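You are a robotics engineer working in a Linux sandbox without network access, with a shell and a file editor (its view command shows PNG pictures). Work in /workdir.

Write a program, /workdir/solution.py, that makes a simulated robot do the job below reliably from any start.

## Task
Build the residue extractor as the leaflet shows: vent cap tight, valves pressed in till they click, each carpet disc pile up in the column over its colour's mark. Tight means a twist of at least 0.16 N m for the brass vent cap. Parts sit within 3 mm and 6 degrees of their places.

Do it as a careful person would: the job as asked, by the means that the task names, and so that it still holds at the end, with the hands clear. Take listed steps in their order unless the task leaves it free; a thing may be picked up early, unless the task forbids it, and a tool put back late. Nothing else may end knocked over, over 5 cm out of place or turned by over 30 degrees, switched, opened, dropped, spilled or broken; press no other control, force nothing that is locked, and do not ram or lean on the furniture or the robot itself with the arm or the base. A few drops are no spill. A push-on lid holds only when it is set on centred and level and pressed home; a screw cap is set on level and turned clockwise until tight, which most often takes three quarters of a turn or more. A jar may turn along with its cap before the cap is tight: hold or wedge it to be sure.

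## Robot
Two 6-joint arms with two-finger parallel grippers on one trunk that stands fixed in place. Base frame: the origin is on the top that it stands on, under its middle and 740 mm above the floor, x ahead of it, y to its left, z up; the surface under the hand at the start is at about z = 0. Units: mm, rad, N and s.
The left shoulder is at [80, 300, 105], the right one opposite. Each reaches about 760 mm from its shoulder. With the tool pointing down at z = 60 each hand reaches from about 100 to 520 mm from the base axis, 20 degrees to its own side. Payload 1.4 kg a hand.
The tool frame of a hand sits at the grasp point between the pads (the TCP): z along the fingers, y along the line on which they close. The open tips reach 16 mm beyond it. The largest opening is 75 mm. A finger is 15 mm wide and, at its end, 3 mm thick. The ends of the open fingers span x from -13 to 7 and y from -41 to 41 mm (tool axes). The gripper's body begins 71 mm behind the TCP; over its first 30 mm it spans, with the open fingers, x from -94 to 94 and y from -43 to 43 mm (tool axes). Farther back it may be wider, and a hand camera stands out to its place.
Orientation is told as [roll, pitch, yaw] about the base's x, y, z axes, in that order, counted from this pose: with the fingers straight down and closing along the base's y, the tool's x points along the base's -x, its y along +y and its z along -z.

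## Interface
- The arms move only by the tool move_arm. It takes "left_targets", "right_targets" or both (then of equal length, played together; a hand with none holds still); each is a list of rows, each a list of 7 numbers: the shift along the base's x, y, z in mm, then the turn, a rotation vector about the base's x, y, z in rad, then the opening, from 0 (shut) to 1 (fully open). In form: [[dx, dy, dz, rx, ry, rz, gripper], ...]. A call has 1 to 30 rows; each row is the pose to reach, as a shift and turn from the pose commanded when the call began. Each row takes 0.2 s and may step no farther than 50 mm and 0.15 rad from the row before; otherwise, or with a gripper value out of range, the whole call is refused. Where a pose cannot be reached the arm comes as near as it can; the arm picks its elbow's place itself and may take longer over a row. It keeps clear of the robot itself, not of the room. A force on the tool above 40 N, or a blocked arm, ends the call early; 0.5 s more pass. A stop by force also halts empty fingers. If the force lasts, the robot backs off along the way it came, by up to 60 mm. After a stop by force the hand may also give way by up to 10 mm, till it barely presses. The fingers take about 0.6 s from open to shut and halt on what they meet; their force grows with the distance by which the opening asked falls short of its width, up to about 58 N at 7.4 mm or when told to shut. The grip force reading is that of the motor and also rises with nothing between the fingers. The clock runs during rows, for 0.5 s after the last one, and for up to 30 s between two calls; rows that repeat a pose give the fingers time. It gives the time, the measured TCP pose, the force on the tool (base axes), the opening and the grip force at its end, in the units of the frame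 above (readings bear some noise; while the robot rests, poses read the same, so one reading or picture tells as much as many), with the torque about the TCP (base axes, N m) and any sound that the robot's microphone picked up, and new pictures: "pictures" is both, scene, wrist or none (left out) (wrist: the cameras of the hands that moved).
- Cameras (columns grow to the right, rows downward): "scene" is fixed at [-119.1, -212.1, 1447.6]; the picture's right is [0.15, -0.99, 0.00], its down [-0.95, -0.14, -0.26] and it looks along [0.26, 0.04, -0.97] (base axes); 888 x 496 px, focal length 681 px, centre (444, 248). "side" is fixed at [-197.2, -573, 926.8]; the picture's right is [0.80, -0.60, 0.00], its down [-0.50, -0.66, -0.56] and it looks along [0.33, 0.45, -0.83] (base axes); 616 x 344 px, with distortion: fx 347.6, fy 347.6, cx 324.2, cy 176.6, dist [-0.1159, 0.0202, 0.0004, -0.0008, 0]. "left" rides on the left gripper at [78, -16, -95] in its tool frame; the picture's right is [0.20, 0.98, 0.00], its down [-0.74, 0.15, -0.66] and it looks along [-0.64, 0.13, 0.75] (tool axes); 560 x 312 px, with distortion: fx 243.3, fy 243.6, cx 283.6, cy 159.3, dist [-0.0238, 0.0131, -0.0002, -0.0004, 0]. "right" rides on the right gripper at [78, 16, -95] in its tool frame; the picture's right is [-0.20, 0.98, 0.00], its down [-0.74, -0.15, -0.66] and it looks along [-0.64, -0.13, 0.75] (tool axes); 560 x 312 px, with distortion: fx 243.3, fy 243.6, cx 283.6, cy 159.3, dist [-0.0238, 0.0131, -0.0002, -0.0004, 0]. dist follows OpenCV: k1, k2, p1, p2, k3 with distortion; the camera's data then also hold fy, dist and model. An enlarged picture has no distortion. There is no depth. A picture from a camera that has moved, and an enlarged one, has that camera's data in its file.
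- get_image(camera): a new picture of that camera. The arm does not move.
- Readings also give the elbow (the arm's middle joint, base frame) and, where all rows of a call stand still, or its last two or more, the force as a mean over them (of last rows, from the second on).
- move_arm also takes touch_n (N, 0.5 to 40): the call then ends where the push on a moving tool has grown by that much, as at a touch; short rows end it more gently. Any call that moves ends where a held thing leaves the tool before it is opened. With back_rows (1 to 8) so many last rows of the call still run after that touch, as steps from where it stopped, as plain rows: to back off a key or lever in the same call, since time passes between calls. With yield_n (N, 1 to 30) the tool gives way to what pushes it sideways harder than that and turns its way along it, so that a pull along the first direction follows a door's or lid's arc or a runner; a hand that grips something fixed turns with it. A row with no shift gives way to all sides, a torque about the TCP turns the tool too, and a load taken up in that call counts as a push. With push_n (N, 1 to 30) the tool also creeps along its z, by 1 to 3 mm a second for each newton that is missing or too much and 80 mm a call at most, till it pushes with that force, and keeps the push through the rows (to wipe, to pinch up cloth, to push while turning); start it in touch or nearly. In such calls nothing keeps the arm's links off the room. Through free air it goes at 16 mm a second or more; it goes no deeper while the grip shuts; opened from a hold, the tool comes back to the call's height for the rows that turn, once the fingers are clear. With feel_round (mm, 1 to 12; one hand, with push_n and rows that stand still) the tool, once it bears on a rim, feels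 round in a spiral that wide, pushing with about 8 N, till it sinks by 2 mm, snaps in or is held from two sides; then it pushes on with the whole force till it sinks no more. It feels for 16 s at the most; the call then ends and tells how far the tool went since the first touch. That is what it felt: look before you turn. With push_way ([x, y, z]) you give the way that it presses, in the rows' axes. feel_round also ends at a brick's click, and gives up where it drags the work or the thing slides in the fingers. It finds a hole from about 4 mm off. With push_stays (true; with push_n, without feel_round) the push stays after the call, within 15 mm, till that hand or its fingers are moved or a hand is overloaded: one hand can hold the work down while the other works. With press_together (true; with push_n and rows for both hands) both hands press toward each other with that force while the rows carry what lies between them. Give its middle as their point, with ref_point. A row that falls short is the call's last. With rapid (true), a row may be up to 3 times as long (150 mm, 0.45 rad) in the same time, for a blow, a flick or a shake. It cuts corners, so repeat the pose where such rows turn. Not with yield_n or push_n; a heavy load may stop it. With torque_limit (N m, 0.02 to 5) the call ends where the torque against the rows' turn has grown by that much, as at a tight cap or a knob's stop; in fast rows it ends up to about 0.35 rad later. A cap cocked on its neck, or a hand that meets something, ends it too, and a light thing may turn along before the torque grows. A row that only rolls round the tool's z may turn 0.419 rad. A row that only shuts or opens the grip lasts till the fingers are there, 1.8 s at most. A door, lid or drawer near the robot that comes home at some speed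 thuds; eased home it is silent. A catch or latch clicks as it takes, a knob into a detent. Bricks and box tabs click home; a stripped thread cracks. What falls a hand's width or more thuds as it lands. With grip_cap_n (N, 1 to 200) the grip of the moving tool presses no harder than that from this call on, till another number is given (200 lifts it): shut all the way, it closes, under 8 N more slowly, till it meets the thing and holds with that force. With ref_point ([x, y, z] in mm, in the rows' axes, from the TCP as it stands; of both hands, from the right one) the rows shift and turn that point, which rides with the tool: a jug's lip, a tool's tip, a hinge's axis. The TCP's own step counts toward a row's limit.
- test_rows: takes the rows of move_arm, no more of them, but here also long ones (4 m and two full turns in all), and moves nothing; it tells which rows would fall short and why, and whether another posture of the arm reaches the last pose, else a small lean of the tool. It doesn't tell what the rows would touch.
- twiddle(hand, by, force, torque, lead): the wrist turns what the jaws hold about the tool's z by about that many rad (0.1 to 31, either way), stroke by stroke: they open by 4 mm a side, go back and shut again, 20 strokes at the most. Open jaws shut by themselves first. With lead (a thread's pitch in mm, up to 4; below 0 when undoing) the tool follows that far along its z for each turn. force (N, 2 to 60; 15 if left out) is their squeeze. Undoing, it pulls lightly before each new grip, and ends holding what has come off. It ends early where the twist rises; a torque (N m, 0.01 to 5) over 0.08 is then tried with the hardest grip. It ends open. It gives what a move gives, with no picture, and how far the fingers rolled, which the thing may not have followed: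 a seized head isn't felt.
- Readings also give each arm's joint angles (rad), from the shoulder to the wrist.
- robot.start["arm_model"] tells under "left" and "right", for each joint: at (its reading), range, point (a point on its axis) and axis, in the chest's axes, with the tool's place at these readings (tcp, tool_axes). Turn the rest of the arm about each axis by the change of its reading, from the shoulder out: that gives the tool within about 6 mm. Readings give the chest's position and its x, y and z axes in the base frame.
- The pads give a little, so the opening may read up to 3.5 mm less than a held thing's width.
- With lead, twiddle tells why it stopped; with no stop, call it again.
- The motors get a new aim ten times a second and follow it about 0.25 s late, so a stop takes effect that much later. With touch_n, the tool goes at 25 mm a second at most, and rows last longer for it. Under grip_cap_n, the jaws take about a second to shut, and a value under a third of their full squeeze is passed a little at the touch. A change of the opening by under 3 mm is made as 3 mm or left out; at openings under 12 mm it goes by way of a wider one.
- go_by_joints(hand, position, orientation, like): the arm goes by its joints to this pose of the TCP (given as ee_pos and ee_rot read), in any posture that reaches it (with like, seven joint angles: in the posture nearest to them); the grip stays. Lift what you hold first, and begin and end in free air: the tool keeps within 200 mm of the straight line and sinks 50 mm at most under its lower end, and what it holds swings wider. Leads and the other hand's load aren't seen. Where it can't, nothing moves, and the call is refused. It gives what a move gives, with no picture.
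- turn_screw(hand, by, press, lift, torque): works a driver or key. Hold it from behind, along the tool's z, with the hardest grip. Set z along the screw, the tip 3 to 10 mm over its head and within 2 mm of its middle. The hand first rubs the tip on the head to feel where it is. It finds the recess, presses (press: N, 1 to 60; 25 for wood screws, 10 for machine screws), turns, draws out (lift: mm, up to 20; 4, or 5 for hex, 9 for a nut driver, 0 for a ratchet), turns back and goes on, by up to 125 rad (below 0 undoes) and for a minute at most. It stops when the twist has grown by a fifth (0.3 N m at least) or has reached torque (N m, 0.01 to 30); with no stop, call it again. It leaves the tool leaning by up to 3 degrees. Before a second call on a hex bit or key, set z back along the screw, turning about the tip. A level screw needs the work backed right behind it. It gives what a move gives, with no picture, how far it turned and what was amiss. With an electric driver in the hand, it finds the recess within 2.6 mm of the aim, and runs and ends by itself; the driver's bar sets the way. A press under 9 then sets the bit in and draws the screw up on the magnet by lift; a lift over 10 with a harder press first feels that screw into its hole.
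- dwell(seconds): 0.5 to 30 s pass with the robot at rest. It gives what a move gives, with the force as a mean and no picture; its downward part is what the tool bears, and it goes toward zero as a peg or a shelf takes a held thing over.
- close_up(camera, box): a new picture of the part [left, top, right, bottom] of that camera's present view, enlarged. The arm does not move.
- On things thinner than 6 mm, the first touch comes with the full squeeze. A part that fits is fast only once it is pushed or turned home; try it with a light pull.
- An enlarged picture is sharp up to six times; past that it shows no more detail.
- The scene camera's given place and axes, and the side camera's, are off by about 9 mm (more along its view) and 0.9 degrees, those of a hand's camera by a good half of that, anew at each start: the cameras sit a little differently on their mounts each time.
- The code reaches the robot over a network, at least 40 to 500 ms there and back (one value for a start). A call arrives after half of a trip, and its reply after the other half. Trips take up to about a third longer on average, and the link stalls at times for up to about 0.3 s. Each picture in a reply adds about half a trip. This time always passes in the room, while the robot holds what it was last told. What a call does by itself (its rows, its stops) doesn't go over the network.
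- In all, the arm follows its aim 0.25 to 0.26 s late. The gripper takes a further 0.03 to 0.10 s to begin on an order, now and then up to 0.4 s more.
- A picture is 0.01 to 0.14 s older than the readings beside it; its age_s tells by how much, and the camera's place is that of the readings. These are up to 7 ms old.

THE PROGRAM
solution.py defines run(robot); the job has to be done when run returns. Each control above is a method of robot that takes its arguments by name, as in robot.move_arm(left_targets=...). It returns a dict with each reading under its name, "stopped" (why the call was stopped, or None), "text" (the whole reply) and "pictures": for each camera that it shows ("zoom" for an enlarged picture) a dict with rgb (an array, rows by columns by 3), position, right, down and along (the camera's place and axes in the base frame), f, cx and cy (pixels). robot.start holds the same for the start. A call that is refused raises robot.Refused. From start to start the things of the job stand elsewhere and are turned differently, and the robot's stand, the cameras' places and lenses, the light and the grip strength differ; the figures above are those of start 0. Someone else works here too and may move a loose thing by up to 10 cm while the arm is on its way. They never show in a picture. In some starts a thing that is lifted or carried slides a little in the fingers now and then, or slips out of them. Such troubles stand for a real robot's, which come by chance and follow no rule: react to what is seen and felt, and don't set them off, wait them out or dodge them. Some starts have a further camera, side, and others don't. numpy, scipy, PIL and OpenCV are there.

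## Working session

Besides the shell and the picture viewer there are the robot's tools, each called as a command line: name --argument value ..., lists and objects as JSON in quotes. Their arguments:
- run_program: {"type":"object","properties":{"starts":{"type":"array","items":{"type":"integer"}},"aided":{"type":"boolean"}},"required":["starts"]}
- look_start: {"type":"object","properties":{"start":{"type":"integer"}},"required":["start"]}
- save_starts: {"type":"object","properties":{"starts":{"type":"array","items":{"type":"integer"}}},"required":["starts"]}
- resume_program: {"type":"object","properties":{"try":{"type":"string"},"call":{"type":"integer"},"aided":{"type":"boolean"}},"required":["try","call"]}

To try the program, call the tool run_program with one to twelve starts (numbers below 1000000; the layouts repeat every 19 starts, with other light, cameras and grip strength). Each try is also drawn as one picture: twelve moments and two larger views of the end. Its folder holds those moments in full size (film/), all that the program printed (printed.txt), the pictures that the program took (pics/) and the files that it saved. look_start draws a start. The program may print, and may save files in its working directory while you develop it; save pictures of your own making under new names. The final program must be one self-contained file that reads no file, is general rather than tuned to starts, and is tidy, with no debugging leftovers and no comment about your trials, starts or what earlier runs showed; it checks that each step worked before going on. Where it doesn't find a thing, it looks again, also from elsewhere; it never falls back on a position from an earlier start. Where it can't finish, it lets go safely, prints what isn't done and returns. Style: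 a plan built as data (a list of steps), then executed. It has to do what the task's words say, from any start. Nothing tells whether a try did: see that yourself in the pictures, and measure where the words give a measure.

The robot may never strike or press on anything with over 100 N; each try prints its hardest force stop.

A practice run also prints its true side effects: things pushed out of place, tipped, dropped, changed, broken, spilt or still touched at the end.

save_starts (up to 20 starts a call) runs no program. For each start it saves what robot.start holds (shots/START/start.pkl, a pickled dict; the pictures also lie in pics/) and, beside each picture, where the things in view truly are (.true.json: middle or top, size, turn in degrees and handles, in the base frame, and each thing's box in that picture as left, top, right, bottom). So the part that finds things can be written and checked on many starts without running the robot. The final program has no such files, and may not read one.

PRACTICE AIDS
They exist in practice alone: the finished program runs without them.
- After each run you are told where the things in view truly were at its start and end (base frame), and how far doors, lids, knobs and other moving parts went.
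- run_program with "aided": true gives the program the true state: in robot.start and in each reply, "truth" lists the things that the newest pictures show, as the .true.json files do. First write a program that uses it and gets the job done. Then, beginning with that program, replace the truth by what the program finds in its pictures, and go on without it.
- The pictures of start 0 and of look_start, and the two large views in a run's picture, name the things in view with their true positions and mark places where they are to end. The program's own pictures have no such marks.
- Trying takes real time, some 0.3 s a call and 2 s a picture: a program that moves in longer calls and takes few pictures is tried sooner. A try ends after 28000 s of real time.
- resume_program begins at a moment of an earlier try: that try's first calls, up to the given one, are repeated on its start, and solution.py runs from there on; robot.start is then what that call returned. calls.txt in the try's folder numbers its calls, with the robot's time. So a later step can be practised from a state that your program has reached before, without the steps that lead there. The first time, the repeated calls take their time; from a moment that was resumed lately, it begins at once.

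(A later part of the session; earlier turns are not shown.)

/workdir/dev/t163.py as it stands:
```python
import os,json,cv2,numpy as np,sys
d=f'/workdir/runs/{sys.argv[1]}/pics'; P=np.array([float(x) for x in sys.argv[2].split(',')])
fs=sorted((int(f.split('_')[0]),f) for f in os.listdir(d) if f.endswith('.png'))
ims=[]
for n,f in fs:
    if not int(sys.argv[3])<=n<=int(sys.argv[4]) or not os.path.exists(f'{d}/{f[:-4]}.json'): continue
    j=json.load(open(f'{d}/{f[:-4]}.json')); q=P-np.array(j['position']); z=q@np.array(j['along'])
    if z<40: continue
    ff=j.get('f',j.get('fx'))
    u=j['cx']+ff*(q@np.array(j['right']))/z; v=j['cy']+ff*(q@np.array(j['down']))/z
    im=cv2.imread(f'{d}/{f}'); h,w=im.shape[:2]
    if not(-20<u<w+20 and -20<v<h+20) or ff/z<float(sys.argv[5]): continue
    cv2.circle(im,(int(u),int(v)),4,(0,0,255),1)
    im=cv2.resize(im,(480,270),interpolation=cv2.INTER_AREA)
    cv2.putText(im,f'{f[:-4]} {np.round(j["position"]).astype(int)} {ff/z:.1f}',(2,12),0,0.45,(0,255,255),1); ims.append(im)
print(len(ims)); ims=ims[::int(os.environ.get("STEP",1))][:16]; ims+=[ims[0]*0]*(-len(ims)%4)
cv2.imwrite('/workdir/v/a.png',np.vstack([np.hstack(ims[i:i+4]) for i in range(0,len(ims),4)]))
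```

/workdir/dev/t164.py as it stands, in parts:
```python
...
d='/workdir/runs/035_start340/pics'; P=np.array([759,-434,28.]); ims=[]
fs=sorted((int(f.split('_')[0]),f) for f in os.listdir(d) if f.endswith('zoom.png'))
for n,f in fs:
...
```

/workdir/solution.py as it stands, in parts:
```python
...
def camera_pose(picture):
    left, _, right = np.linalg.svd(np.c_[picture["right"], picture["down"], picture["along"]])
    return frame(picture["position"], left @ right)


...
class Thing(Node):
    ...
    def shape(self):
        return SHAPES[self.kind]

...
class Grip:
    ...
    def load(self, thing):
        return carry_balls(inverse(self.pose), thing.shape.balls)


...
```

run_program --starts '[348,349,350,351,352,353,354,355,356,357,358,359]'

```text
start 348: the program ran to its end; ended at 2045 s after 1467 calls; force stops 0; side effects: none; picture: runs/036_start348/film.png
truly, at the start (base frame, mm): orange vial rack middle [441.0, 31.0, 31.0], turned -89.0 degrees; white extractor lid middle [435.0, -205.0, 21.0], turned -90.0 degrees; collecting vial middle [462.0, -440.0, 28.0], turned 56.0 degrees; filter column middle [230.0, 265.0, 34.0], turned 102.0 degrees; blue carpet disc middle [269.0, -347.0, 7.0], turned 78.0 degrees; collecting vial middle [244.0, -289.0, 28.0], turned 169.0 degrees; filter column middle [211.0, 146.0, 42.0], turned 37.0 degrees; yellow carpet disc middle [179.0, -428.0, 7.0], turned 100.0 degrees; collecting vial middle [309.0, -269.0, 28.0], turned -101.0 degrees; filter column middle [375.0, -28.0, 34.0], turned 25.0 degrees; red carpet disc middle [156.0, -363.0, 7.0], turned -30.0 degrees; collecting vial middle [428.0, -351.0, 28.0], turned 2.0 degrees; filter column middle [145.0, 126.0, 42.0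], turned -72.0 degrees; green carpet disc middle [175.0, -144.0, 7.0], turned -128.0 degrees; teal flow valve middle [485.0, 200.0, 10.0], turned 170.0 degrees; teal flow valve middle [130.0, -110.0, 10.0], turned 75.0 degrees
truly, at the end (base frame, mm): orange vial rack middle [289.0, -61.0, 46.0], turned -90.0 degrees; white extractor lid middle [290.0, -60.0, 101.0], turned -90.0 degrees; collecting vial middle [290.0, -121.0, 47.0], turned 160.0 degrees; filter column middle [291.0, -39.0, 164.0], turned 114.0 degrees; blue carpet disc middle [291.0, 1.0, 195.0], turned -165.0 degrees; collecting vial middle [289.0, -2.0, 47.0], turned -88.0 degrees; filter column middle [290.0, -80.0, 164.0], turned 36.0 degrees; yellow carpet disc middle [291.0, -39.0, 195.0], turned -147.0 degrees; collecting vial middle [290.0, -41.0, 47.0], turned -9.0 degrees; filter column middle [290.0, -119.0, 164.0], turned -11.0 degrees; red carpet disc middle [290.0, -79.0, 195.0], turned 72.0 degrees; collecting vial middle [290.0, -81.0, 47.0], turned 105.0 degrees; filter column middle [291.0, 0.0, 164.0], turned -88.0 degrees; green carpet disc middle [290.0, -118.0, 195.0], turned -103.0 degrees; teal flow valve middle [290.0, -40.0, 127.0], turned -166.0 degrees; teal flow valve middle [291.0, 0.0, 127.0], turned -121.0 degrees
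The extractor is built.

start 349: the program ran to its end; ended at 2717 s after 1943 calls; force stops 0; side effects: none; picture: runs/036_start349/film.png
truly, at the start (base frame, mm): orange vial rack middle [446.0, 66.0, 31.0], turned -86.0 degrees; white extractor lid middle [421.0, -144.0, 21.0], turned -71.0 degrees; collecting vial middle [133.0, -193.0, 28.0], turned -26.0 degrees; filter column middle [466.0, 276.0, 34.0], turned -139.0 degrees; blue carpet disc middle [283.0, -282.0, 7.0], turned 171.0 degrees; collecting vial middle [184.0, -95.0, 28.0], turned 171.0 degrees; filter column middle [370.0, 344.0, 34.0], turned -167.0 degrees; yellow carpet disc middle [313.0, -424.0, 7.0], turned 170.0 degrees; collecting vial middle [465.0, -342.0, 28.0], turned -37.0 degrees; filter column middle [155.0, 352.0, 34.0], turned 23.0 degrees; red carpet disc middle [224.0, -366.0, 11.0], turned -107.0 degrees; collecting vial middle [466.0, -406.0, 28.0], turned -50.0 degrees; filter column middle [210.0, 374.0, 34.0], turned 157.0 degrees; green carpet disc middle [180.0, -190.0, 7.0], turned 35.0 degrees; teal flow valve middle [573.0, 314.0, 10.0], turned 105.0 degrees; teal flow valve middle [149.0, 164.0, 10.0], turned -176.0 degrees
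truly, at the end (base frame, mm): orange vial rack middle [289.0, -11.0, 46.0], turned -90.0 degrees; white extractor lid middle [290.0, -10.0, 101.0], turned -90.0 degrees; collecting vial middle [289.0, -32.0, 47.0], turned 34.0 degrees; filter column middle [291.0, 50.0, 164.0], turned 179.0 degrees; blue carpet disc middle [291.0, 49.0, 195.0], turned -146.0 degrees; collecting vial middle [289.0, 48.0, 47.0], turned -109.0 degrees; filter column middle [290.0, -31.0, 164.0], turned 96.0 degrees; yellow carpet disc middle [291.0, 10.0, 195.0], turned -98.0 degrees; collecting vial middle [289.0, -71.0, 47.0], turned 54.0 degrees; filter column middle [290.0, -71.0, 164.0], turned -87.0 degrees; red carpet disc middle [291.0, -31.0, 195.0], turned 62.0 degrees; collecting vial middle [289.0, 9.0, 47.0], turned 55.0 degrees; filter column middle [290.0, 9.0, 164.0], turned 22.0 degrees; green carpet disc middle [290.0, -71.0, 195.0], turned 81.0 degrees; teal flow valve middle [291.0, 50.0, 127.0], turned 107.0 degrees; teal flow valve middle [290.0, -30.0, 127.0], turned -180.0 degrees
Trouble: the disc has slid too far in the fingers
The extractor is built.

start 350: the program ran to its end; ended at 1702 s after 1710 calls; force stops 0; side effects: none; picture: runs/036_start350/film.png
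truly, at the start (base frame, mm): orange vial rack middle [437.0, -26.0, 31.0], turned -93.0 degrees; white extractor lid middle [435.0, -255.0, 21.0], turned -90.0 degrees; collecting vial middle [133.0, 16.0, 28.0], turned 56.0 degrees; filter column middle [187.0, 57.0, 34.0], turned -22.0 degrees; blue carpet disc middle [409.0, -479.0, 7.0], turned 37.0 degrees; collecting vial middle [540.0, -438.0, 28.0], turned 14.0 degrees; filter column middle [317.0, 61.0, 34.0], turned -161.0 degrees; yellow carpet disc middle [134.0, -286.0, 7.0], turned 165.0 degrees; collecting vial middle [368.0, -182.0, 28.0], turned -164.0 degrees; filter column middle [126.0, 202.0, 34.0], turned 21.0 degrees; red carpet disc middle [162.0, -401.0, 7.0], turned -133.0 degrees; collecting vial middle [248.0, -326.0, 28.0], turned -26.0 degrees; filter column middle [508.0, 131.0, 34.0], turned -87.0 degrees; green carpet disc middle [197.0, -213.0, 7.0], turned 5.0 degrees; teal flow valve middle [373.0, -57.0, 10.0], turned 178.0 degrees; teal flow valve middle [546.0, 240.0, 10.0], turned -49.0 degrees
truly, at the end (base frame, mm): orange vial rack middle [289.0, -110.0, 46.0], turned -90.0 degrees; white extractor lid middle [290.0, -110.0, 101.0], turned -90.0 degrees; filter column middle [290.0, -89.0, 164.0], turned -69.0 degrees; blue carpet disc middle [290.0, -49.0, 195.0], turned 114.0 degrees; filter column middle [290.0, -50.0, 164.0], turned -177.0 degrees; yellow carpet disc middle [291.0, -89.0, 195.0], turned 108.0 degrees; filter column middle [290.0, -170.0, 164.0], turned -67.0 degrees; red carpet disc middle [290.0, -130.0, 195.0], turned -102.0 degrees; filter column middle [290.0, -130.0, 164.0], turned -163.0 degrees; green carpet disc middle [291.0, -169.0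, 195.0], turned 54.0 degrees; teal flow valve middle [290.0, -170.0, 127.0], turned -141.0 degrees; teal flow valve middle [290.0, -50.0, 127.0], turned 150.0 degrees; teal flow valve middle [290.0, -89.0, 127.0], turned -128.0 degrees; teal flow valve middle [290.0, -130.0, 127.0], turned 148.0 degrees; brass vent cap middle [290.0, -250.0, 89.0], turned -112.0 degrees; disc stand middle [273.0, -421.0, 9.0], turned -100.0 degrees
The extractor is built.

start 351: the program ran to its end; ended at 1939 s after 1542 calls; force stops 0; side effects: none; picture: runs/036_start351/film.png
truly, at the start (base frame, mm): orange vial rack middle [432.0, -15.0, 31.0], turned -89.0 degrees; white extractor lid middle [457.0, -232.0, 21.0], turned -91.0 degrees; collecting vial middle [121.0, -482.0, 28.0], turned 124.0 degrees; filter column middle [179.0, 11.0, 34.0], turned -163.0 degrees; blue carpet disc middle [388.0, -386.0, 10.0], turned 128.0 degrees; collecting vial middle [287.0, -330.0, 28.0], turned 164.0 degrees; filter column middle [424.0, 269.0, 34.0], turned 172.0 degrees; yellow carpet disc middle [329.0, -371.0, 11.0], turned 111.0 degrees; collecting vial middle [158.0, -93.0, 28.0], turned -88.0 degrees; filter column middle [257.0, 53.0, 34.0], turned 78.0 degrees; red carpet disc middle [199.0, -341.0, 7.0], turned 65.0 degrees; collecting vial middle [510.0, -376.0, 28.0], turned -65.0 degrees; filter column middle [175.0, -44.0, 34.0], turned 156.0 degrees; green carpet disc middle [262.0, -474.0, 7.0], turned 156.0 degrees; teal flow valve middle [466.0, 159.0, 10.0], turned 62.0 degrees; teal flow valve middle [106.0, 7.0, 10.0], turned 129.0 degrees
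truly, at the end (base frame, mm): orange vial rack middle [289.0, -111.0, 46.0], turned -90.0 degrees; white extractor lid middle [290.0, -109.0, 101.0], turned -90.0 degrees; filter column middle [290.0, -170.0, 164.0], turned -178.0 degrees; blue carpet disc middle [290.0, -49.0, 195.0], turned 163.0 degrees; filter column middle [291.0, -89.0, 164.0], turned 96.0 degrees; yellow carpet disc middle [292.0, -89.0, 195.0], turned 136.0 degrees; filter column middle [290.0, -50.0, 164.0], turned 63.0 degrees; red carpet disc middle [291.0, -129.0, 195.0], turned 156.0 degrees; filter column middle [290.0, -129.0, 164.0], turned 142.0 degrees; green carpet disc middle [291.0, -170.0, 195.0], turned -127.0 degrees; teal flow valve middle [290.0, -89.0, 127.0], turned 164.0 degrees; teal flow valve middle [290.0, -170.0, 127.0], turned 155.0 degrees; teal flow valve middle [290.0, -49.0, 127.0], turned 121.0 degrees; teal flow valve middle [290.0, -129.0, 127.0], turned 119.0 degrees; brass vent cap middle [290.0, -250.0, 89.0], turned -169.0 degrees; disc stand middle [276.0, -408.0, 9.0], turned -83.0 degrees
Trouble: the valve is no longer where it was
The extractor is built.

start 352: the program ran to its end; ended at 2319 s after 2011 calls; force stops 0; side effects: none; picture: runs/036_start352/film.png
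truly, at the start (base frame, mm): orange vial rack middle [442.0, -125.0, 31.0], turned -92.0 degrees; white extractor lid middle [399.0, -394.0, 21.0], turned -91.0 degrees; collecting vial middle [137.0, -106.0, 28.0], turned 62.0 degrees; filter column middle [367.0, -47.0, 34.0], turned -162.0 degrees; blue carpet disc middle [256.0, -437.0, 7.0], turned 112.0 degrees; collecting vial middle [84.0, -559.0, 28.0], turned -135.0 degrees; filter column middle [344.0, 196.0, 34.0], turned -109.0 degrees; yellow carpet disc middle [207.0, -599.0, 7.0], turned 64.0 degrees; collecting vial middle [311.0, -598.0, 28.0], turned 70.0 degrees; filter column middle [64.0, -79.0, 34.0], turned 68.0 degrees; red carpet disc middle [146.0, -364.0, 7.0], turned -116.0 degrees; collecting vial middle [124.0, -131.0, 11.0], turned -92.0 degrees; filter column middle [181.0, -52.0, 34.0], turned -66.0 degrees; green carpet disc middle [453.0, -556.0, 7.0], turned -73.0 degrees; teal flow valve middle [463.0, 33.0, 10.0], turned 99.0 degrees; teal flow valve middle [371.0, -175.0, 10.0], turned 98.0 degrees
truly, at the end (base frame, mm): orange vial rack middle [289.0, -211.0, 46.0], turned -90.0 degrees; white extractor lid middle [291.0, -210.0, 101.0], turned 90.0 degrees; filter column middle [291.0, -270.0, 164.0], turned -116.0 degrees; blue carpet disc middle [291.0, -151.0, 195.0], turned 117.0 degrees; collecting vial middle [289.0, -151.0, 47.0], turned -44.0 degrees; filter column middle [291.0, -190.0, 164.0], turned -106.0 degrees; yellow carpet disc middle [291.0, -189.0, 195.0], turned 158.0 degrees; collecting vial middle [289.0, -232.0, 47.0], turned -156.0 degrees; filter column middle [291.0, -230.0, 164.0], turned 53.0 degrees; red carpet disc middle [292.0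, -230.0, 195.0], turned 37.0 degrees; collecting vial middle [290.0, -271.0, 47.0], turned 176.0 degrees; filter column middle [291.0, -151.0, 164.0], turned -53.0 degrees; green carpet disc middle [291.0, -270.0, 195.0], turned -27.0 degrees; teal flow valve middle [291.0, -190.0, 127.0], turned 173.0 degrees; teal flow valve middle [291.0, -230.0, 127.0], turned 155.0 degrees; teal flow valve middle [291.0, -150.0, 127.0], turned 104.0 degrees
The extractor is built.

start 353: the program ran to its end; ended at 2082 s after 1722 calls; force stops 0; side effects: none; picture: runs/036_start353/film.png
truly, at the start (base frame, mm): orange vial rack middle [423.0, -260.0, 31.0], turned -80.0 degrees; white extractor lid middle [441.0, -474.0, 21.0], turned -90.0 degrees; collecting vial middle [562.0, -671.0, 28.0], turned 160.0 degrees; filter column middle [227.0, -147.0, 34.0], turned -173.0 degrees; blue carpet disc middle [347.0, -621.0, 15.0], turned -5.0 degrees; collecting vial middle [326.0, -565.0, 28.0], turned -148.0 degrees; filter column middle [220.0, -46.0, 42.0], turned -128.0 degrees; yellow carpet disc middle [208.0, -502.0, 7.0], turned -104.0 degrees; collecting vial middle [75.0, -544.0, 28.0], turned 63.0 degrees; filter column middle [89.0, -84.0, 34.0], turned -162.0 degrees; red carpet disc middle [129.0, -425.0, 7.0], turned 72.0 degrees; collecting vial middle [130.0, -563.0, 28.0], turned 122.0 degrees; filter column middle [462.0, -88.0, 34.0], turned -40.0 degrees; green carpet disc middle [366.0, -417.0, 7.0], turned -153.0 degrees; teal flow valve middle [135.0, 24.0, 10.0], turned -147.0 degrees; teal flow valve middle [162.0, -372.0, 10.0], turned 175.0 degrees
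truly, at the end (base frame, mm): orange vial rack middle [289.0, -310.0, 46.0], turned -90.0 degrees; white extractor lid middle [291.0, -309.0, 101.0], turned -90.0 degrees; collecting vial middle [289.0, -370.0, 47.0], turned 159.0 degrees; filter column middle [291.0, -249.0, 164.0], turned 172.0 degrees; blue carpet disc middle [292.0, -248.0, 195.0], turned 9.0 degrees; collecting vial middle [289.0, -290.0, 47.0], turned -15.0 degrees; filter column middle [291.0, -289.0, 164.0], turned -144.0 degrees; yellow carpet disc middle [292.0, -289.0, 195.0], turned -46.0 degrees; collecting vial middle [289.0, -250.0, 47.0], turned 152.0 degrees; filter column middle [291.0, -369.0, 164.0], turned 167.0 degrees; red carpet disc middle [292.0, -329.0, 195.0], turned 117.0 degrees; collecting vial middle [289.0, -330.0, 47.0], turned 107.0 degrees; filter column middle [291.0, -329.0, 164.0], turned -44.0 degrees; green carpet disc middle [292.0, -369.0, 195.0], turned -92.0 degrees; teal flow valve middle [291.0, -289.0, 127.0], turned -151.0 degrees; teal flow valve middle [291.0, -329.0, 127.0], turned -146.0 degrees
Trouble: the vial has slid too far in the fingers
The extractor is built.

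start 354: the program ran to its end; ended at 2261 s after 1889 calls; force stops 0; side effects: none; picture: runs/036_start354/film.png
truly, at the start (base frame, mm): orange vial rack middle [430.0, 20.0, 31.0], turned -90.0 degrees; white extractor lid middle [392.0, -192.0, 21.0], turned -89.0 degrees; collecting vial middle [351.0, -444.0, 28.0], turned -113.0 degrees; filter column middle [83.0, 111.0, 34.0], turned 95.0 degrees; blue carpet disc middle [231.0, -421.0, 7.0], turned -109.0 degrees; collecting vial middle [498.0, -324.0, 28.0], turned -164.0 degrees; filter column middle [300.0, 203.0, 19.0], turned -115.0 degrees; yellow carpet disc middle [450.0, -331.0, 7.0], turned 54.0 degrees; collecting vial middle [159.0, -150.0, 28.0], turned 136.0 degrees; filter column middle [82.0, 7.0, 34.0], turned -142.0 degrees; red carpet disc middle [295.0, -275.0, 7.0], turned 99.0 degrees; collecting vial middle [152.0, -390.0, 28.0], turned 41.0 degrees; filter column middle [308.0, 91.0, 34.0], turned -154.0 degrees; green carpet disc middle [104.0, -171.0, 7.0], turned 11.0 degrees; teal flow valve middle [367.0, 102.0, 10.0], turned -28.0 degrees; teal flow valve middle [115.0, 177.0, 10.0], turned -30.0 degrees
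truly, at the end (base frame, mm): orange vial rack middle [289.0, -61.0, 46.0], turned -90.0 degrees; white extractor lid middle [290.0, -61.0, 101.0], turned -90.0 degrees; filter column middle [291.0, -40.0, 164.0], turned 66.0 degrees; blue carpet disc middle [290.0, -1.0, 195.0], turned 10.0 degrees; filter column middle [290.0, -121.0, 164.0], turned 100.0 degrees; yellow carpet disc middle [291.0, -41.0, 195.0], turned 102.0 degrees; filter column middle [290.0, -80.0, 164.0], turned -68.0 degrees; red carpet disc middle [291.0, -80.0, 195.0], turned 144.0 degrees; collecting vial middle [289.0, -121.0, 47.0], turned -141.0 degrees; filter column middle [291.0, 0.0, 164.0], turned -153.0 degrees; green carpet disc middle [290.0, -121.0, 195.0], turned 117.0 degrees; teal flow valve middle [290.0, -41.0, 127.0], turned 178.0 degrees; teal flow valve middle [290.0, -1.0, 127.0], turned 104.0 degrees; teal flow valve middle [290.0, -81.0, 127.0], turned -178.0 degrees; teal flow valve middle [290.0, -121.0, 127.0], turned 158.0 degrees; brass vent cap middle [290.0, -200.0, 89.0], turned -149.0 degrees
Trouble: no vial was found
Trouble: there is no room for the fingers at the disc
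The extractor is built.

start 355: the program ran to its end; ended at 2534 s after 1893 calls; force stops 0; side effects: none; picture: runs/036_start355/film.png
truly, at the start (base frame, mm): orange vial rack middle [435.0, 16.0, 31.0], turned -96.0 degrees; white extractor lid middle [414.0, -193.0, 21.0], turned -93.0 degrees; collecting vial middle [167.0, -53.0, 28.0], turned -78.0 degrees; filter column middle [393.0, 328.0, 34.0], turned -18.0 degrees; blue carpet disc middle [151.0, -253.0, 7.0], turned -1.0 degrees; collecting vial middle [77.0, -12.0, 28.0], turned 71.0 degrees; filter column middle [459.0, 220.0, 34.0], turned 171.0 degrees; yellow carpet disc middle [326.0, -319.0, 7.0], turned -166.0 degrees; collecting vial middle [361.0, -68.0, 28.0], turned 91.0 degrees; filter column middle [124.0, 128.0, 34.0], turned -92.0 degrees; red carpet disc middle [361.0, -428.0, 7.0], turned -64.0 degrees; collecting vial middle [64.0, -158.0, 28.0], turned 146.0 degrees; filter column middle [271.0, 107.0, 34.0], turned 81.0 degrees; green carpet disc middle [296.0, -469.0, 7.0], turned 24.0 degrees; teal flow valve middle [351.0, 82.0, 10.0], turned 16.0 degrees; teal flow valve middle [343.0, 135.0, 10.0], turned 143.0 degrees
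truly, at the end (base frame, mm): orange vial rack middle [289.0, -60.0, 46.0], turned -90.0 degrees; white extractor lid middle [290.0, -60.0, 101.0], turned -90.0 degrees; filter column middle [291.0, -120.0, 164.0], turned -95.0 degrees; blue carpet disc middle [291.0, 0.0, 195.0], turned 178.0 degrees; filter column middle [290.0, -40.0, 164.0], turned 95.0 degrees; yellow carpet disc middle [290.0, -40.0, 195.0], turned -33.0 degrees; filter column middle [290.0, -80.0, 164.0], turned -93.0 degrees; red carpet disc middle [290.0, -80.0, 195.0], turned 16.0 degrees; filter column middle [291.0, 0.0, 164.0], turned 63.0 degrees; green carpet disc middle [291.0, -120.0, 195.0], turned 110.0 degrees; teal flow valve middle [290.0, -40.0, 127.0], turned 167.0 degrees; teal flow valve middle [290.0, -120.0, 127.0], turned 153.0 degrees; teal flow valve middle [290.0, -80.0, 127.0], turned 180.0 degrees; teal flow valve middle [291.0, 0.0, 127.0], turned 161.0 degrees; brass vent cap middle [290.0, -200.0, 89.0], turned -66.0 degrees; disc stand middle [338.0, -353.0, 9.0], turned -89.0 degrees
Trouble: the disc has slid too far in the fingers
The extractor is built.

start 356: the program ran to its end; ended at 1935 s after 1552 calls; force stops 0; side effects: none; picture: runs/036_start356/film.png
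truly, at the start (base frame, mm): orange vial rack middle [442.0, -224.0, 31.0], turned -93.0 degrees; white extractor lid middle [428.0, -442.0, 21.0], turned -86.0 degrees; collecting vial middle [322.0, -715.0, 28.0], turned -66.0 degrees; filter column middle [503.0, -20.0, 34.0], turned 2.0 degrees; blue carpet disc middle [148.0, -493.0, 7.0], turned 168.0 degrees; collecting vial middle [409.0, -685.0, 28.0], turned -2.0 degrees; filter column middle [257.0, -41.0, 42.0], turned 136.0 degrees; yellow carpet disc middle [268.0, -634.0, 15.0], turned -28.0 degrees; collecting vial middle [103.0, -564.0, 28.0], turned 33.0 degrees; filter column middle [288.0, -132.0, 34.0], turned 47.0 degrees; red carpet disc middle [333.0, -524.0, 7.0], turned 26.0 degrees; collecting vial middle [176.0, -290.0, 28.0], turned -97.0 degrees; filter column middle [362.0, -140.0, 34.0], turned -159.0 degrees; green carpet disc middle [107.0, -506.0, 7.0], turned 136.0 degrees; teal flow valve middle [128.0, -216.0, 10.0], turned 148.0 degrees; teal flow valve middle [235.0, 19.0, 11.0], turned 144.0 degrees
truly, at the end (base frame, mm): orange vial rack middle [289.0, -310.0, 46.0], turned -90.0 degrees; white extractor lid middle [290.0, -310.0, 101.0], turned -90.0 degrees; collecting vial middle [289.0, -330.0, 47.0], turned -97.0 degrees; filter column middle [289.0, -250.0, 164.0], turned -13.0 degrees; blue carpet disc middle [290.0, -250.0, 195.0], turned -101.0 degrees; collecting vial middle [289.0, -370.0, 47.0], turned 43.0 degrees; filter column middle [290.0, -330.0, 164.0], turned 122.0 degrees; yellow carpet disc middle [290.0, -289.0, 195.0], turned 9.0 degrees; collecting vial middle [289.0, -250.0, 47.0], turned 112.0 degrees; filter column middle [291.0,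 -370.0, 164.0], turned 65.0 degrees; red carpet disc middle [291.0, -330.0, 195.0], turned 55.0 degrees; collecting vial middle [290.0, -290.0, 47.0], turned -66.0 degrees; filter column middle [290.0, -290.0, 164.0], turned -127.0 degrees; green carpet disc middle [292.0, -370.0, 195.0], turned -151.0 degrees; teal flow valve middle [290.0, -330.0, 127.0], turned -113.0 degrees; teal flow valve middle [290.0, -250.0, 127.0], turned 100.0 degrees
The extractor is built.

start 357: the program ran to its end; ended at 1766 s after 1237 calls; force stops 0; side effects: none; picture: runs/036_start357/film.png
truly, at the start (base frame, mm): orange vial rack middle [411.0, -1.0, 31.0], turned -91.0 degrees; white extractor lid middle [447.0, -228.0, 21.0], turned -92.0 degrees; collecting vial middle [187.0, 26.0, 28.0], turned 92.0 degrees; filter column middle [132.0, 34.0, 34.0], turned 59.0 degrees; blue carpet disc middle [371.0, -233.0, 7.0], turned -6.0 degrees; collecting vial middle [420.0, -472.0, 28.0], turned -169.0 degrees; filter column middle [219.0, 76.0, 34.0], turned 16.0 degrees; yellow carpet disc middle [253.0, -389.0, 7.0], turned -75.0 degrees; collecting vial middle [89.0, -137.0, 28.0], turned 36.0 degrees; filter column middle [196.0, 297.0, 34.0], turned 31.0 degrees; red carpet disc middle [417.0, -518.0, 7.0], turned -119.0 degrees; collecting vial middle [362.0, -382.0, 28.0], turned -45.0 degrees; filter column middle [484.0, 31.0, 34.0], turned -175.0 degrees; green carpet disc middle [235.0, -328.0, 7.0], turned 8.0 degrees; teal flow valve middle [289.0, 53.0, 10.0], turned 20.0 degrees; teal flow valve middle [324.0, 251.0, 10.0], turned -113.0 degrees
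truly, at the end (base frame, mm): orange vial rack middle [289.0, -111.0, 46.0], turned -90.0 degrees; white extractor lid middle [291.0, -109.0, 101.0], turned -90.0 degrees; filter column middle [291.0, -49.0, 164.0], turned 28.0 degrees; blue carpet disc middle [291.0, -49.0, 195.0], turned -36.0 degrees; filter column middle [291.0, -129.0, 164.0], turned 16.0 degrees; yellow carpet disc middle [292.0, -88.0, 195.0], turned 44.0 degrees; filter column middle [291.0, -169.0, 164.0], turned -13.0 degrees; red carpet disc middle [292.0, -129.0, 195.0], turned -56.0 degrees; filter column middle [291.0, -89.0, 164.0], turned 124.0 degrees; green carpet disc middle [292.0, -169.0, 195.0], turned 80.0 degrees; teal flow valve middle [291.0, -49.0, 127.0], turned 134.0 degrees; teal flow valve middle [291.0, -129.0, 127.0], turned 164.0 degrees; teal flow valve middle [291.0, -169.0, 127.0], turned 167.0 degrees; teal flow valve middle [291.0, -89.0, 127.0], turned -179.0 degrees; brass vent cap middle [290.0, -250.0, 89.0], turned -175.0 degrees; disc stand middle [213.0, -423.0, 9.0], turned -95.0 degrees
Trouble: the lid is no longer where it was
The extractor is built.

start 358: the program ran to its end; ended at 1748 s after 1611 calls; force stops 0; side effects: none; picture: runs/036_start358/film.png
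truly, at the start (base frame, mm): orange vial rack middle [440.0, -121.0, 31.0], turned -83.0 degrees; white extractor lid middle [434.0, -349.0, 21.0], turned -92.0 degrees; collecting vial middle [329.0, -425.0, 28.0], turned 2.0 degrees; filter column middle [361.0, -5.0, 34.0], turned -36.0 degrees; blue carpet disc middle [359.0, -314.0, 7.0], turned -171.0 degrees; collecting vial middle [312.0, -586.0, 28.0], turned -169.0 degrees; filter column middle [119.0, -28.0, 34.0], turned 40.0 degrees; yellow carpet disc middle [410.0, -575.0, 7.0], turned 17.0 degrees; collecting vial middle [133.0, -172.0, 28.0], turned 133.0 degrees; filter column middle [167.0, -118.0, 34.0], turned 63.0 degrees; red carpet disc middle [114.0, -380.0, 7.0], turned 129.0 degrees; collecting vial middle [547.0, -478.0, 28.0], turned -93.0 degrees; filter column middle [216.0, -31.0, 34.0], turned -52.0 degrees; green carpet disc middle [152.0, -581.0, 7.0], turned -98.0 degrees; teal flow valve middle [231.0, 185.0, 10.0], turned 116.0 degrees; teal flow valve middle [468.0, 96.0, 10.0], turned -54.0 degrees
truly, at the end (base frame, mm): orange vial rack middle [289.0, -211.0, 46.0], turned -90.0 degrees; white extractor lid middle [290.0, -211.0, 101.0], turned 90.0 degrees; filter column middle [290.0, -191.0, 164.0], turned -20.0 degrees; blue carpet disc middle [291.0, -149.0, 195.0], turned 65.0 degrees; filter column middle [290.0, -230.0, 164.0], turned 27.0 degrees; yellow carpet disc middle [290.0, -191.0, 195.0], turned 85.0 degrees; filter column middle [290.0, -270.0, 164.0], turned 80.0 degrees; red carpet disc middle [290.0, -231.0, 195.0], turned 121.0 degrees; collecting vial middle [289.0, -271.0, 47.0], turned -95.0 degrees; filter column middle [291.0, -150.0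, 164.0], turned -81.0 degrees; green carpet disc middle [291.0, -270.0, 195.0], turned -6.0 degrees; teal flow valve middle [290.0, -150.0, 127.0], turned 120.0 degrees; teal flow valve middle [290.0, -231.0, 127.0], turned 150.0 degrees; teal flow valve middle [290.0, -191.0, 127.0], turned 162.0 degrees; teal flow valve middle [290.0, -271.0, 127.0], turned -170.0 degrees; brass vent cap middle [290.0, -350.0, 89.0], turned 100.0 degrees
Trouble: the valve is no longer where it was
Trouble: there is no room for the fingers at the disc
Trouble: there is no room for the fingers at the disc
Trouble: the right arm did not get where it was sent
The extractor is built.

start 359: the program ran to its end; ended at 2207 s after 1381 calls; force stops 0; side effects: none; picture: runs/036_start359/film.png
truly, at the start (base frame, mm): orange vial rack middle [456.0, -63.0, 31.0], turned 136.0 degrees; white extractor lid middle [637.0, -201.0, 21.0], turned -46.0 degrees; collecting vial middle [602.0, -263.0, 28.0], turned 74.0 degrees; filter column middle [282.0, 99.0, 34.0], turned 164.0 degrees; blue carpet disc middle [641.0, -540.0, 7.0], turned -26.0 degrees; collecting vial middle [759.0, -435.0, 28.0], turned 157.0 degrees; filter column middle [375.0, 147.0, 34.0], turned 124.0 degrees; yellow carpet disc middle [493.0, -473.0, 7.0], turned -119.0 degrees; collecting vial middle [344.0, -377.0, 28.0], turned 70.0 degrees; filter column middle [284.0, 199.0, 34.0], turned -16.0 degrees; red carpet disc middle [465.0, -396.0, 7.0], turned 136.0 degrees; collecting vial middle [496.0, -559.0, 28.0], turned -127.0 degrees; filter column middle [190.0, 42.0, 13.0], turned -117.0 degrees; green carpet disc middle [731.0, -336.0, 15.0], turned 175.0 degrees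; teal flow valve middle [268.0, -99.0, 10.0], turned 100.0 degrees; teal flow valve middle [140.0, 55.0, 10.0], turned 126.0 degrees
truly, at the end (base frame, mm): orange vial rack middle [423.0, -226.0, 46.0], turned 135.0 degrees; white extractor lid middle [424.0, -226.0, 101.0], turned -45.0 degrees; collecting vial middle [437.0, -240.0, 47.0], turned 28.0 degrees; filter column middle [382.0, -184.0, 164.0], turned 121.0 degrees; blue carpet disc middle [383.0, -184.0, 195.0], turned 5.0 degrees; collecting vial middle [465.0, -268.0, 47.0], turned -142.0 degrees; filter column middle [410.0, -212.0, 164.0], turned 32.0 degrees; yellow carpet disc middle [410.0, -212.0, 195.0], turned -91.0 degrees; collecting vial middle [381.0, -184.0, 47.0], turned 130.0 degrees; filter column middle [439.0, -240.0, 164.0], turned -108.0 degrees; red carpet disc middle [440.0, -240.0, 195.0], turned 120.0 degrees; collecting vial middle [409.0, -211.0, 47.0], turned -145.0 degrees; filter column middle [467.0, -267.0, 164.0], turned -172.0 degrees; green carpet disc middle [468.0, -267.0, 195.0], turned 159.0 degrees; teal flow valve middle [439.0, -240.0, 127.0], turned -167.0 degrees; teal flow valve middle [410.0, -212.0, 127.0], turned -148.0 degrees
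Trouble: the rack is no longer where it was
The extractor is built.
```

```bash
cd /workdir; cmp solution.py runs/036_start359/solution.py && echo "solution.py is the tested file"; cp solution.py dev/solution_036.py; grep -n -i "#.*\(trial\|start [0-9]\|earlier\|debug\|todo\)" solution.py; grep -n "print(\|open(" solution.py; cd dev; cat > t167.py <<'E'
import os,json,cv2,numpy as np
Y={348:0,349:50,350:-50,351:-50,352:-150,353:-250,354:0,355:0,356:-250,357:-50,358:-150}
PL={s:[(291,y-40*k,197.) for k in range(4)] for s,y in Y.items()}
PL[359]=[(383,-184,197.),(410,-212,197.),(440,-240,197.),(468,-267,197.)]
cols=[]
for s,places in PL.items():
    d=f'/workdir/runs/036_start{s}/pics'
    fs=sorted((int(f.split('_')[0]),f) for f in os.listdir(d) if f.endswith('zoom.png'))[::-1]
    ims=[]
    for P in places:
        c=np.zeros((160,160,3),np.uint8)
        for n,f in fs:
            j=json.load(open(f'{d}/{f[:-4]}.json')); q=np.array(P)-np.array(j['position']); z=q@np.array(j['along'])
            if z<40 or z>330 or j['position'][2]<215: continue
            u=j['cx']+j['f']*(q@np.array(j['right']))/z; v=j['cy']+j['f']*(q@np.array(j['down']))/z
            im=cv2.imread(f'{d}/{f}'); h,w=im.shape[:2]; sc=j['f']/z
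            if not(18*sc<u<w-18*sc and 18*sc<v<h-24*sc): continue
            k=2.0/sc; c=cv2.warpAffine(im,np.array([[k,0,80-u*k],[0,k,75-v*k]]),(160,160),flags=cv2.INTER_AREA)
            cv2.putText(c,f'{s} {n}',(2,12),0,0.45,(0,255,255),1); break
        ims.append(c)
    cols.append(np.vstack(ims))
cv2.imwrite('/workdir/v/a.png',np.hstack(cols))
E
python t167.py
```

```text
solution.py is the tested file
3255:                print("Trouble:", trouble)
3265:        print("Not done: " + "; ".join(left) if left else "The extractor is built.")
```

View /workdir/v/a.png

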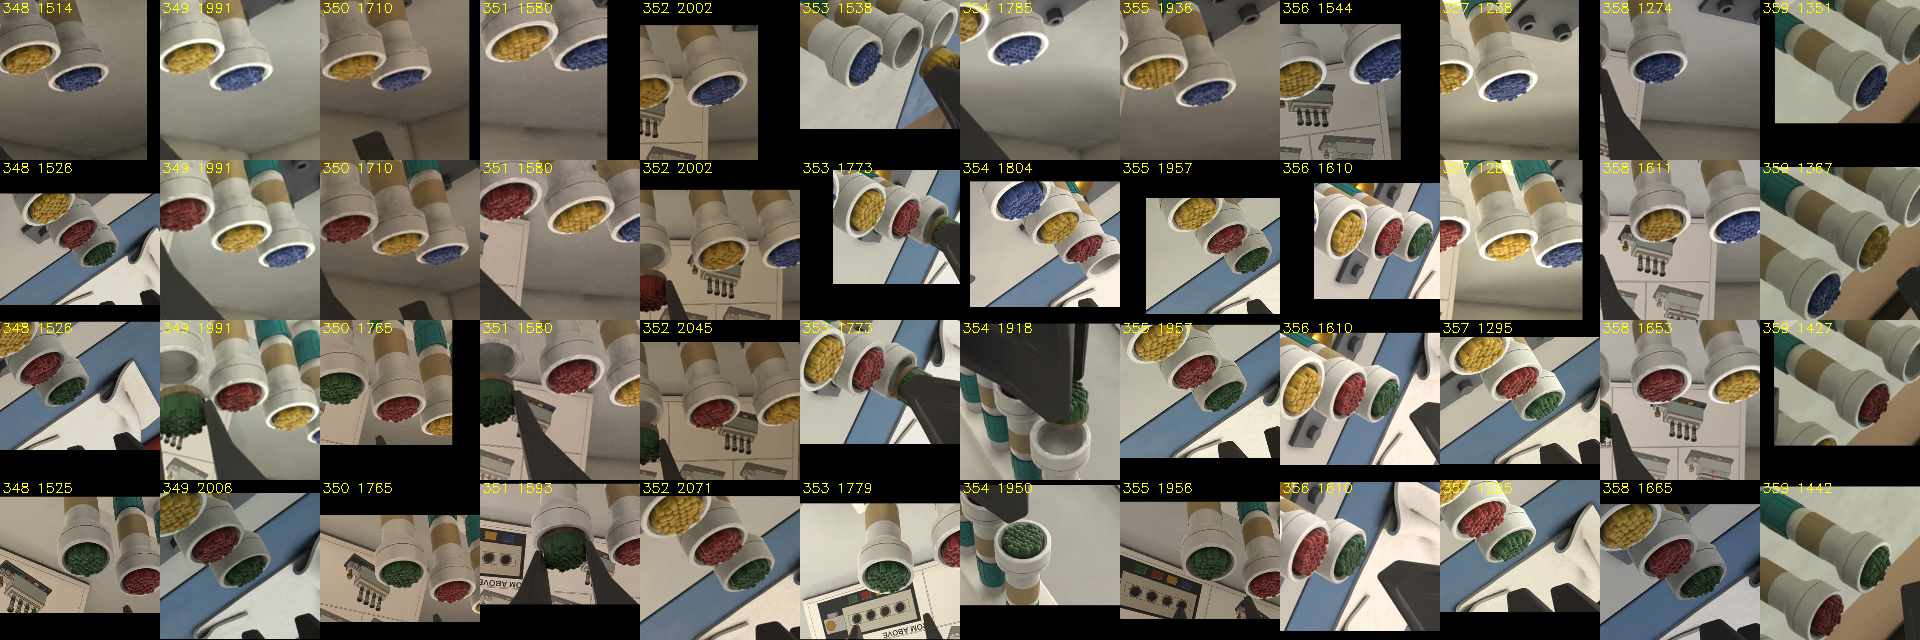

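```bash
cd /workdir; cat runs/036_start354/printed.txt; grep -il "thud\|left the tool\|leaves the tool" runs/036_start3*/calls.txt runs/036_start3*/printed.txt; awk '{print $4}' runs/036_start354/calls.txt | sort | uniq -c; ls runs/036_start354/film
```

```text
Trouble: no vial was found
Trouble: there is no room for the fingers at the disc
The extractor is built.
    478 close_up
    152 get_image
    180 go_by_joints
    634 move_arm
    445 test_rows
00_0s.png
01_51s.png
02_124s.png
03_200s.png
04_380s.png
05_597s.png
06_808s.png
07_1005s.png
08_1340s.png
09_1655s.png
10_2145s.png
11_2261s.png
```

View /workdir/runs/036_start354/film.png

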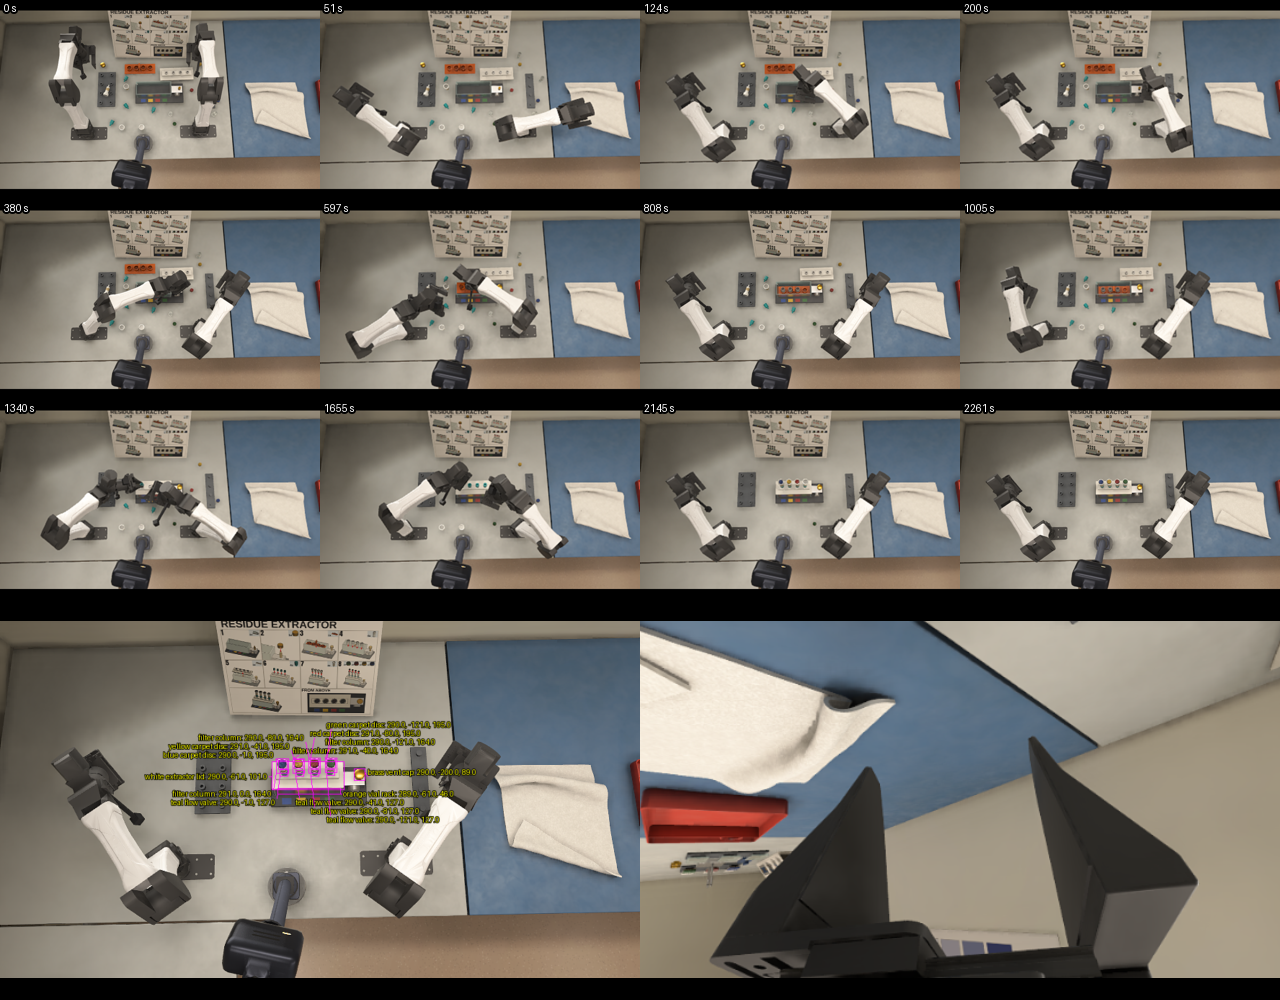

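```bash
cd /workdir/dev; cat > t168.py <<'E'
import os,json,cv2,numpy as np
Y={350:-110,351:-110,352:-210,354:-60,355:-60,357:-110,358:-210}
rows=[]
for s,y in Y.items():
    d=f'/workdir/runs/036_start{s}/pics'; P=np.array([290,y,60.])
    fs=sorted((int(f.split('_')[0]),f) for f in os.listdir(d) if f.endswith('.png'))
    good=[]
    for n,f in fs:
        if not os.path.exists(f'{d}/{f[:-4]}.json'): continue
        j=json.load(open(f'{d}/{f[:-4]}.json')); q=P-np.array(j['position']); z=q@np.array(j['along'])
        if z<60 or z>520 or j['position'][2]<130: continue
        ff=j.get('f',j.get('fx')); u=j['cx']+ff*(q@np.array(j['right']))/z; v=j['cy']+ff*(q@np.array(j['down']))/z
        im=cv2.imread(f'{d}/{f}'); h,w=im.shape[:2]; sc=ff/z
        if not(0<u<w and 0<v<h): continue
        hsv=cv2.cvtColor(im,cv2.COLOR_BGR2HSV); m=(hsv[...,0]>4)&(hsv[...,0]<14)&(hsv[...,1]>205)&(hsv[...,2]>90)
        if m.sum()/sc**2>350: good.append((n,f))
    ims=[]
    for n,f in good[-6:]:
        im=cv2.resize(cv2.imread(f'{d}/{f}'),(320,178),interpolation=cv2.INTER_AREA); cv2.putText(im,f'{s} {f[:-4]}',(2,12),0,0.45,(0,255,255),1); ims.append(im)
    rows.append(np.hstack(ims+[np.zeros((178,320,3),np.uint8)]*(6-len(ims))))
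cv2.imwrite('/workdir/v/a.png',np.vstack(rows))
E
python t168.py
```

```text
(no output)
```

View /workdir/v/a.png

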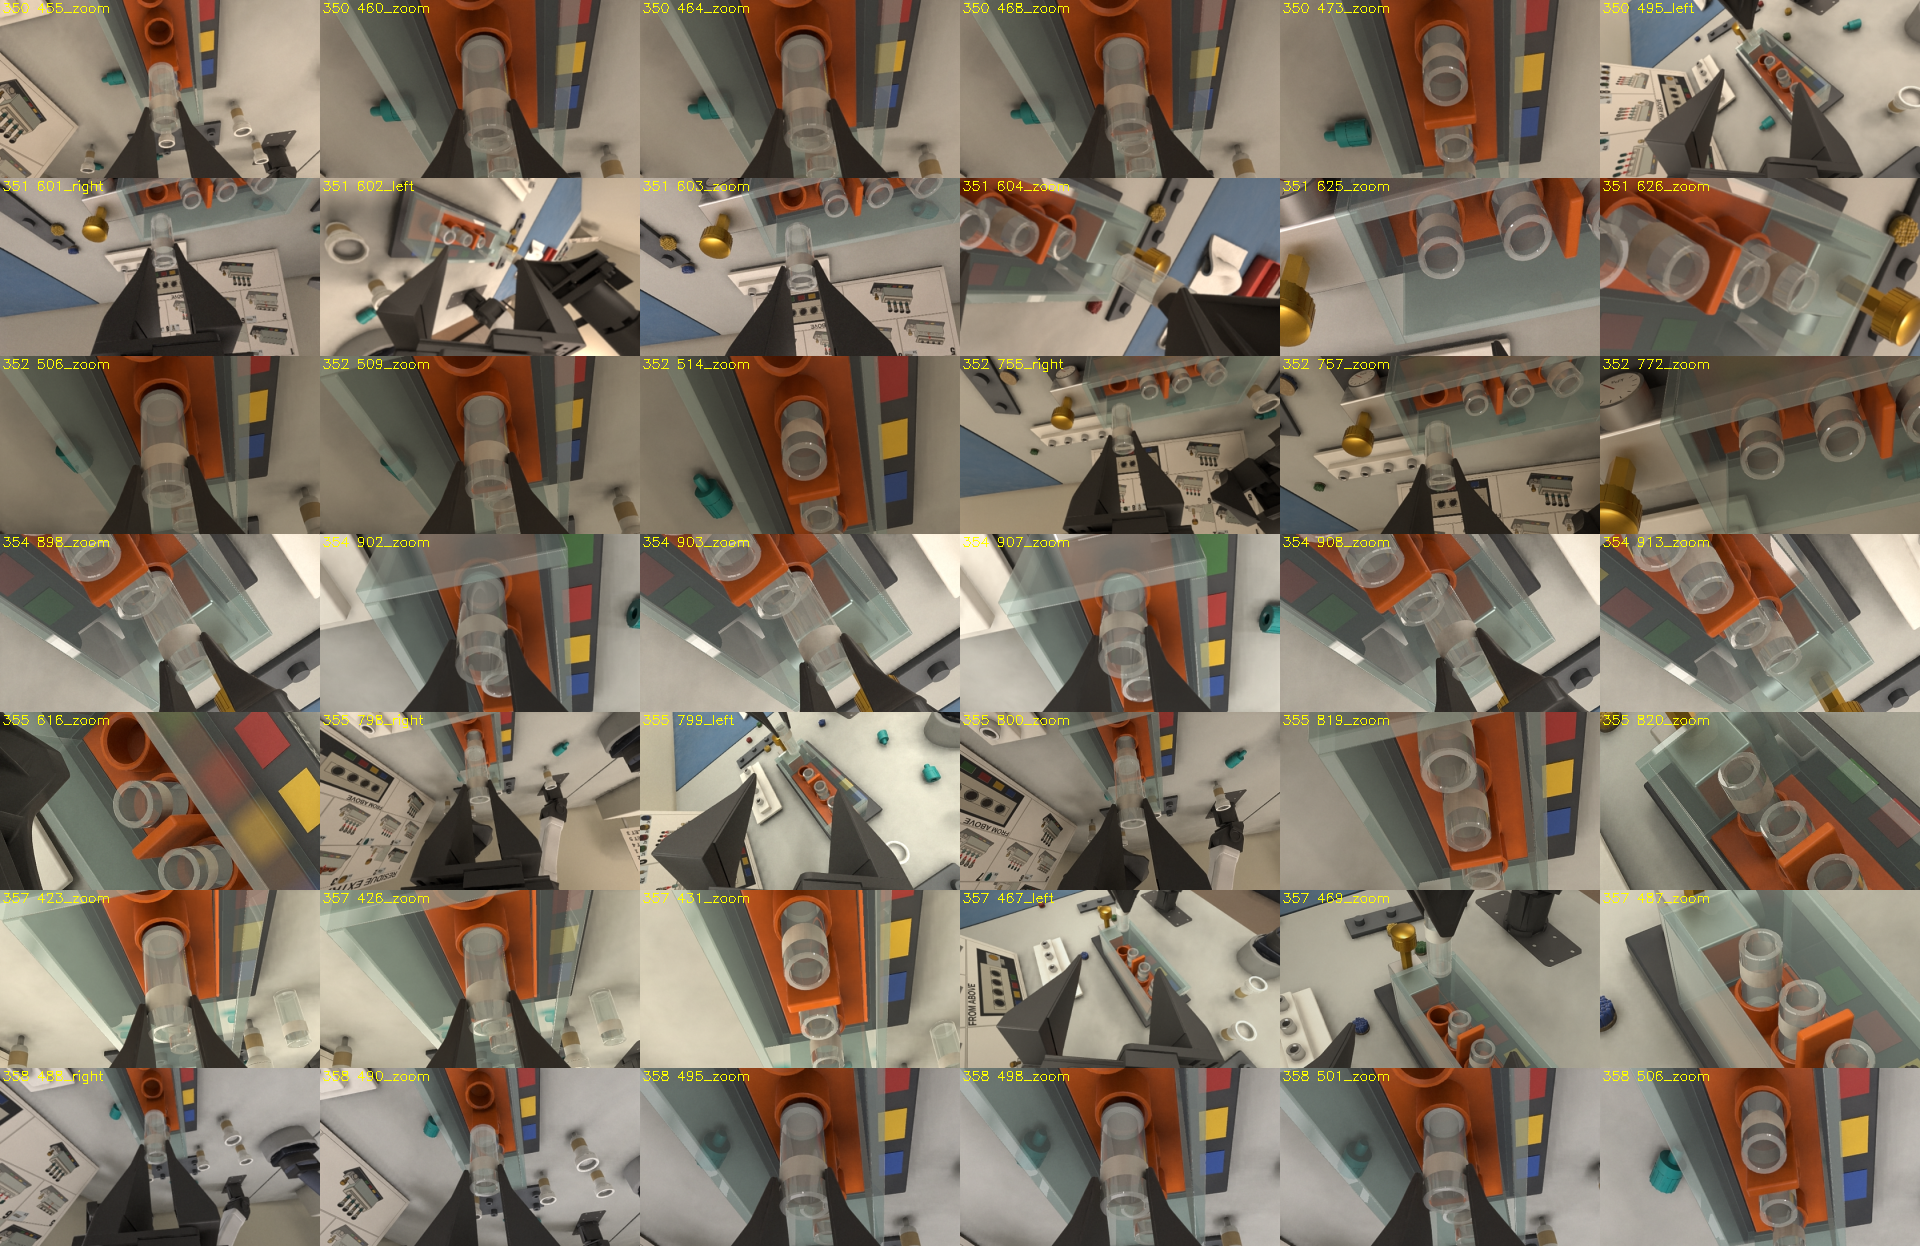

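```bash
cd /workdir/dev; python t163.py 036_start350 290,-170,60 496 530 1.0
```

```text
14
```

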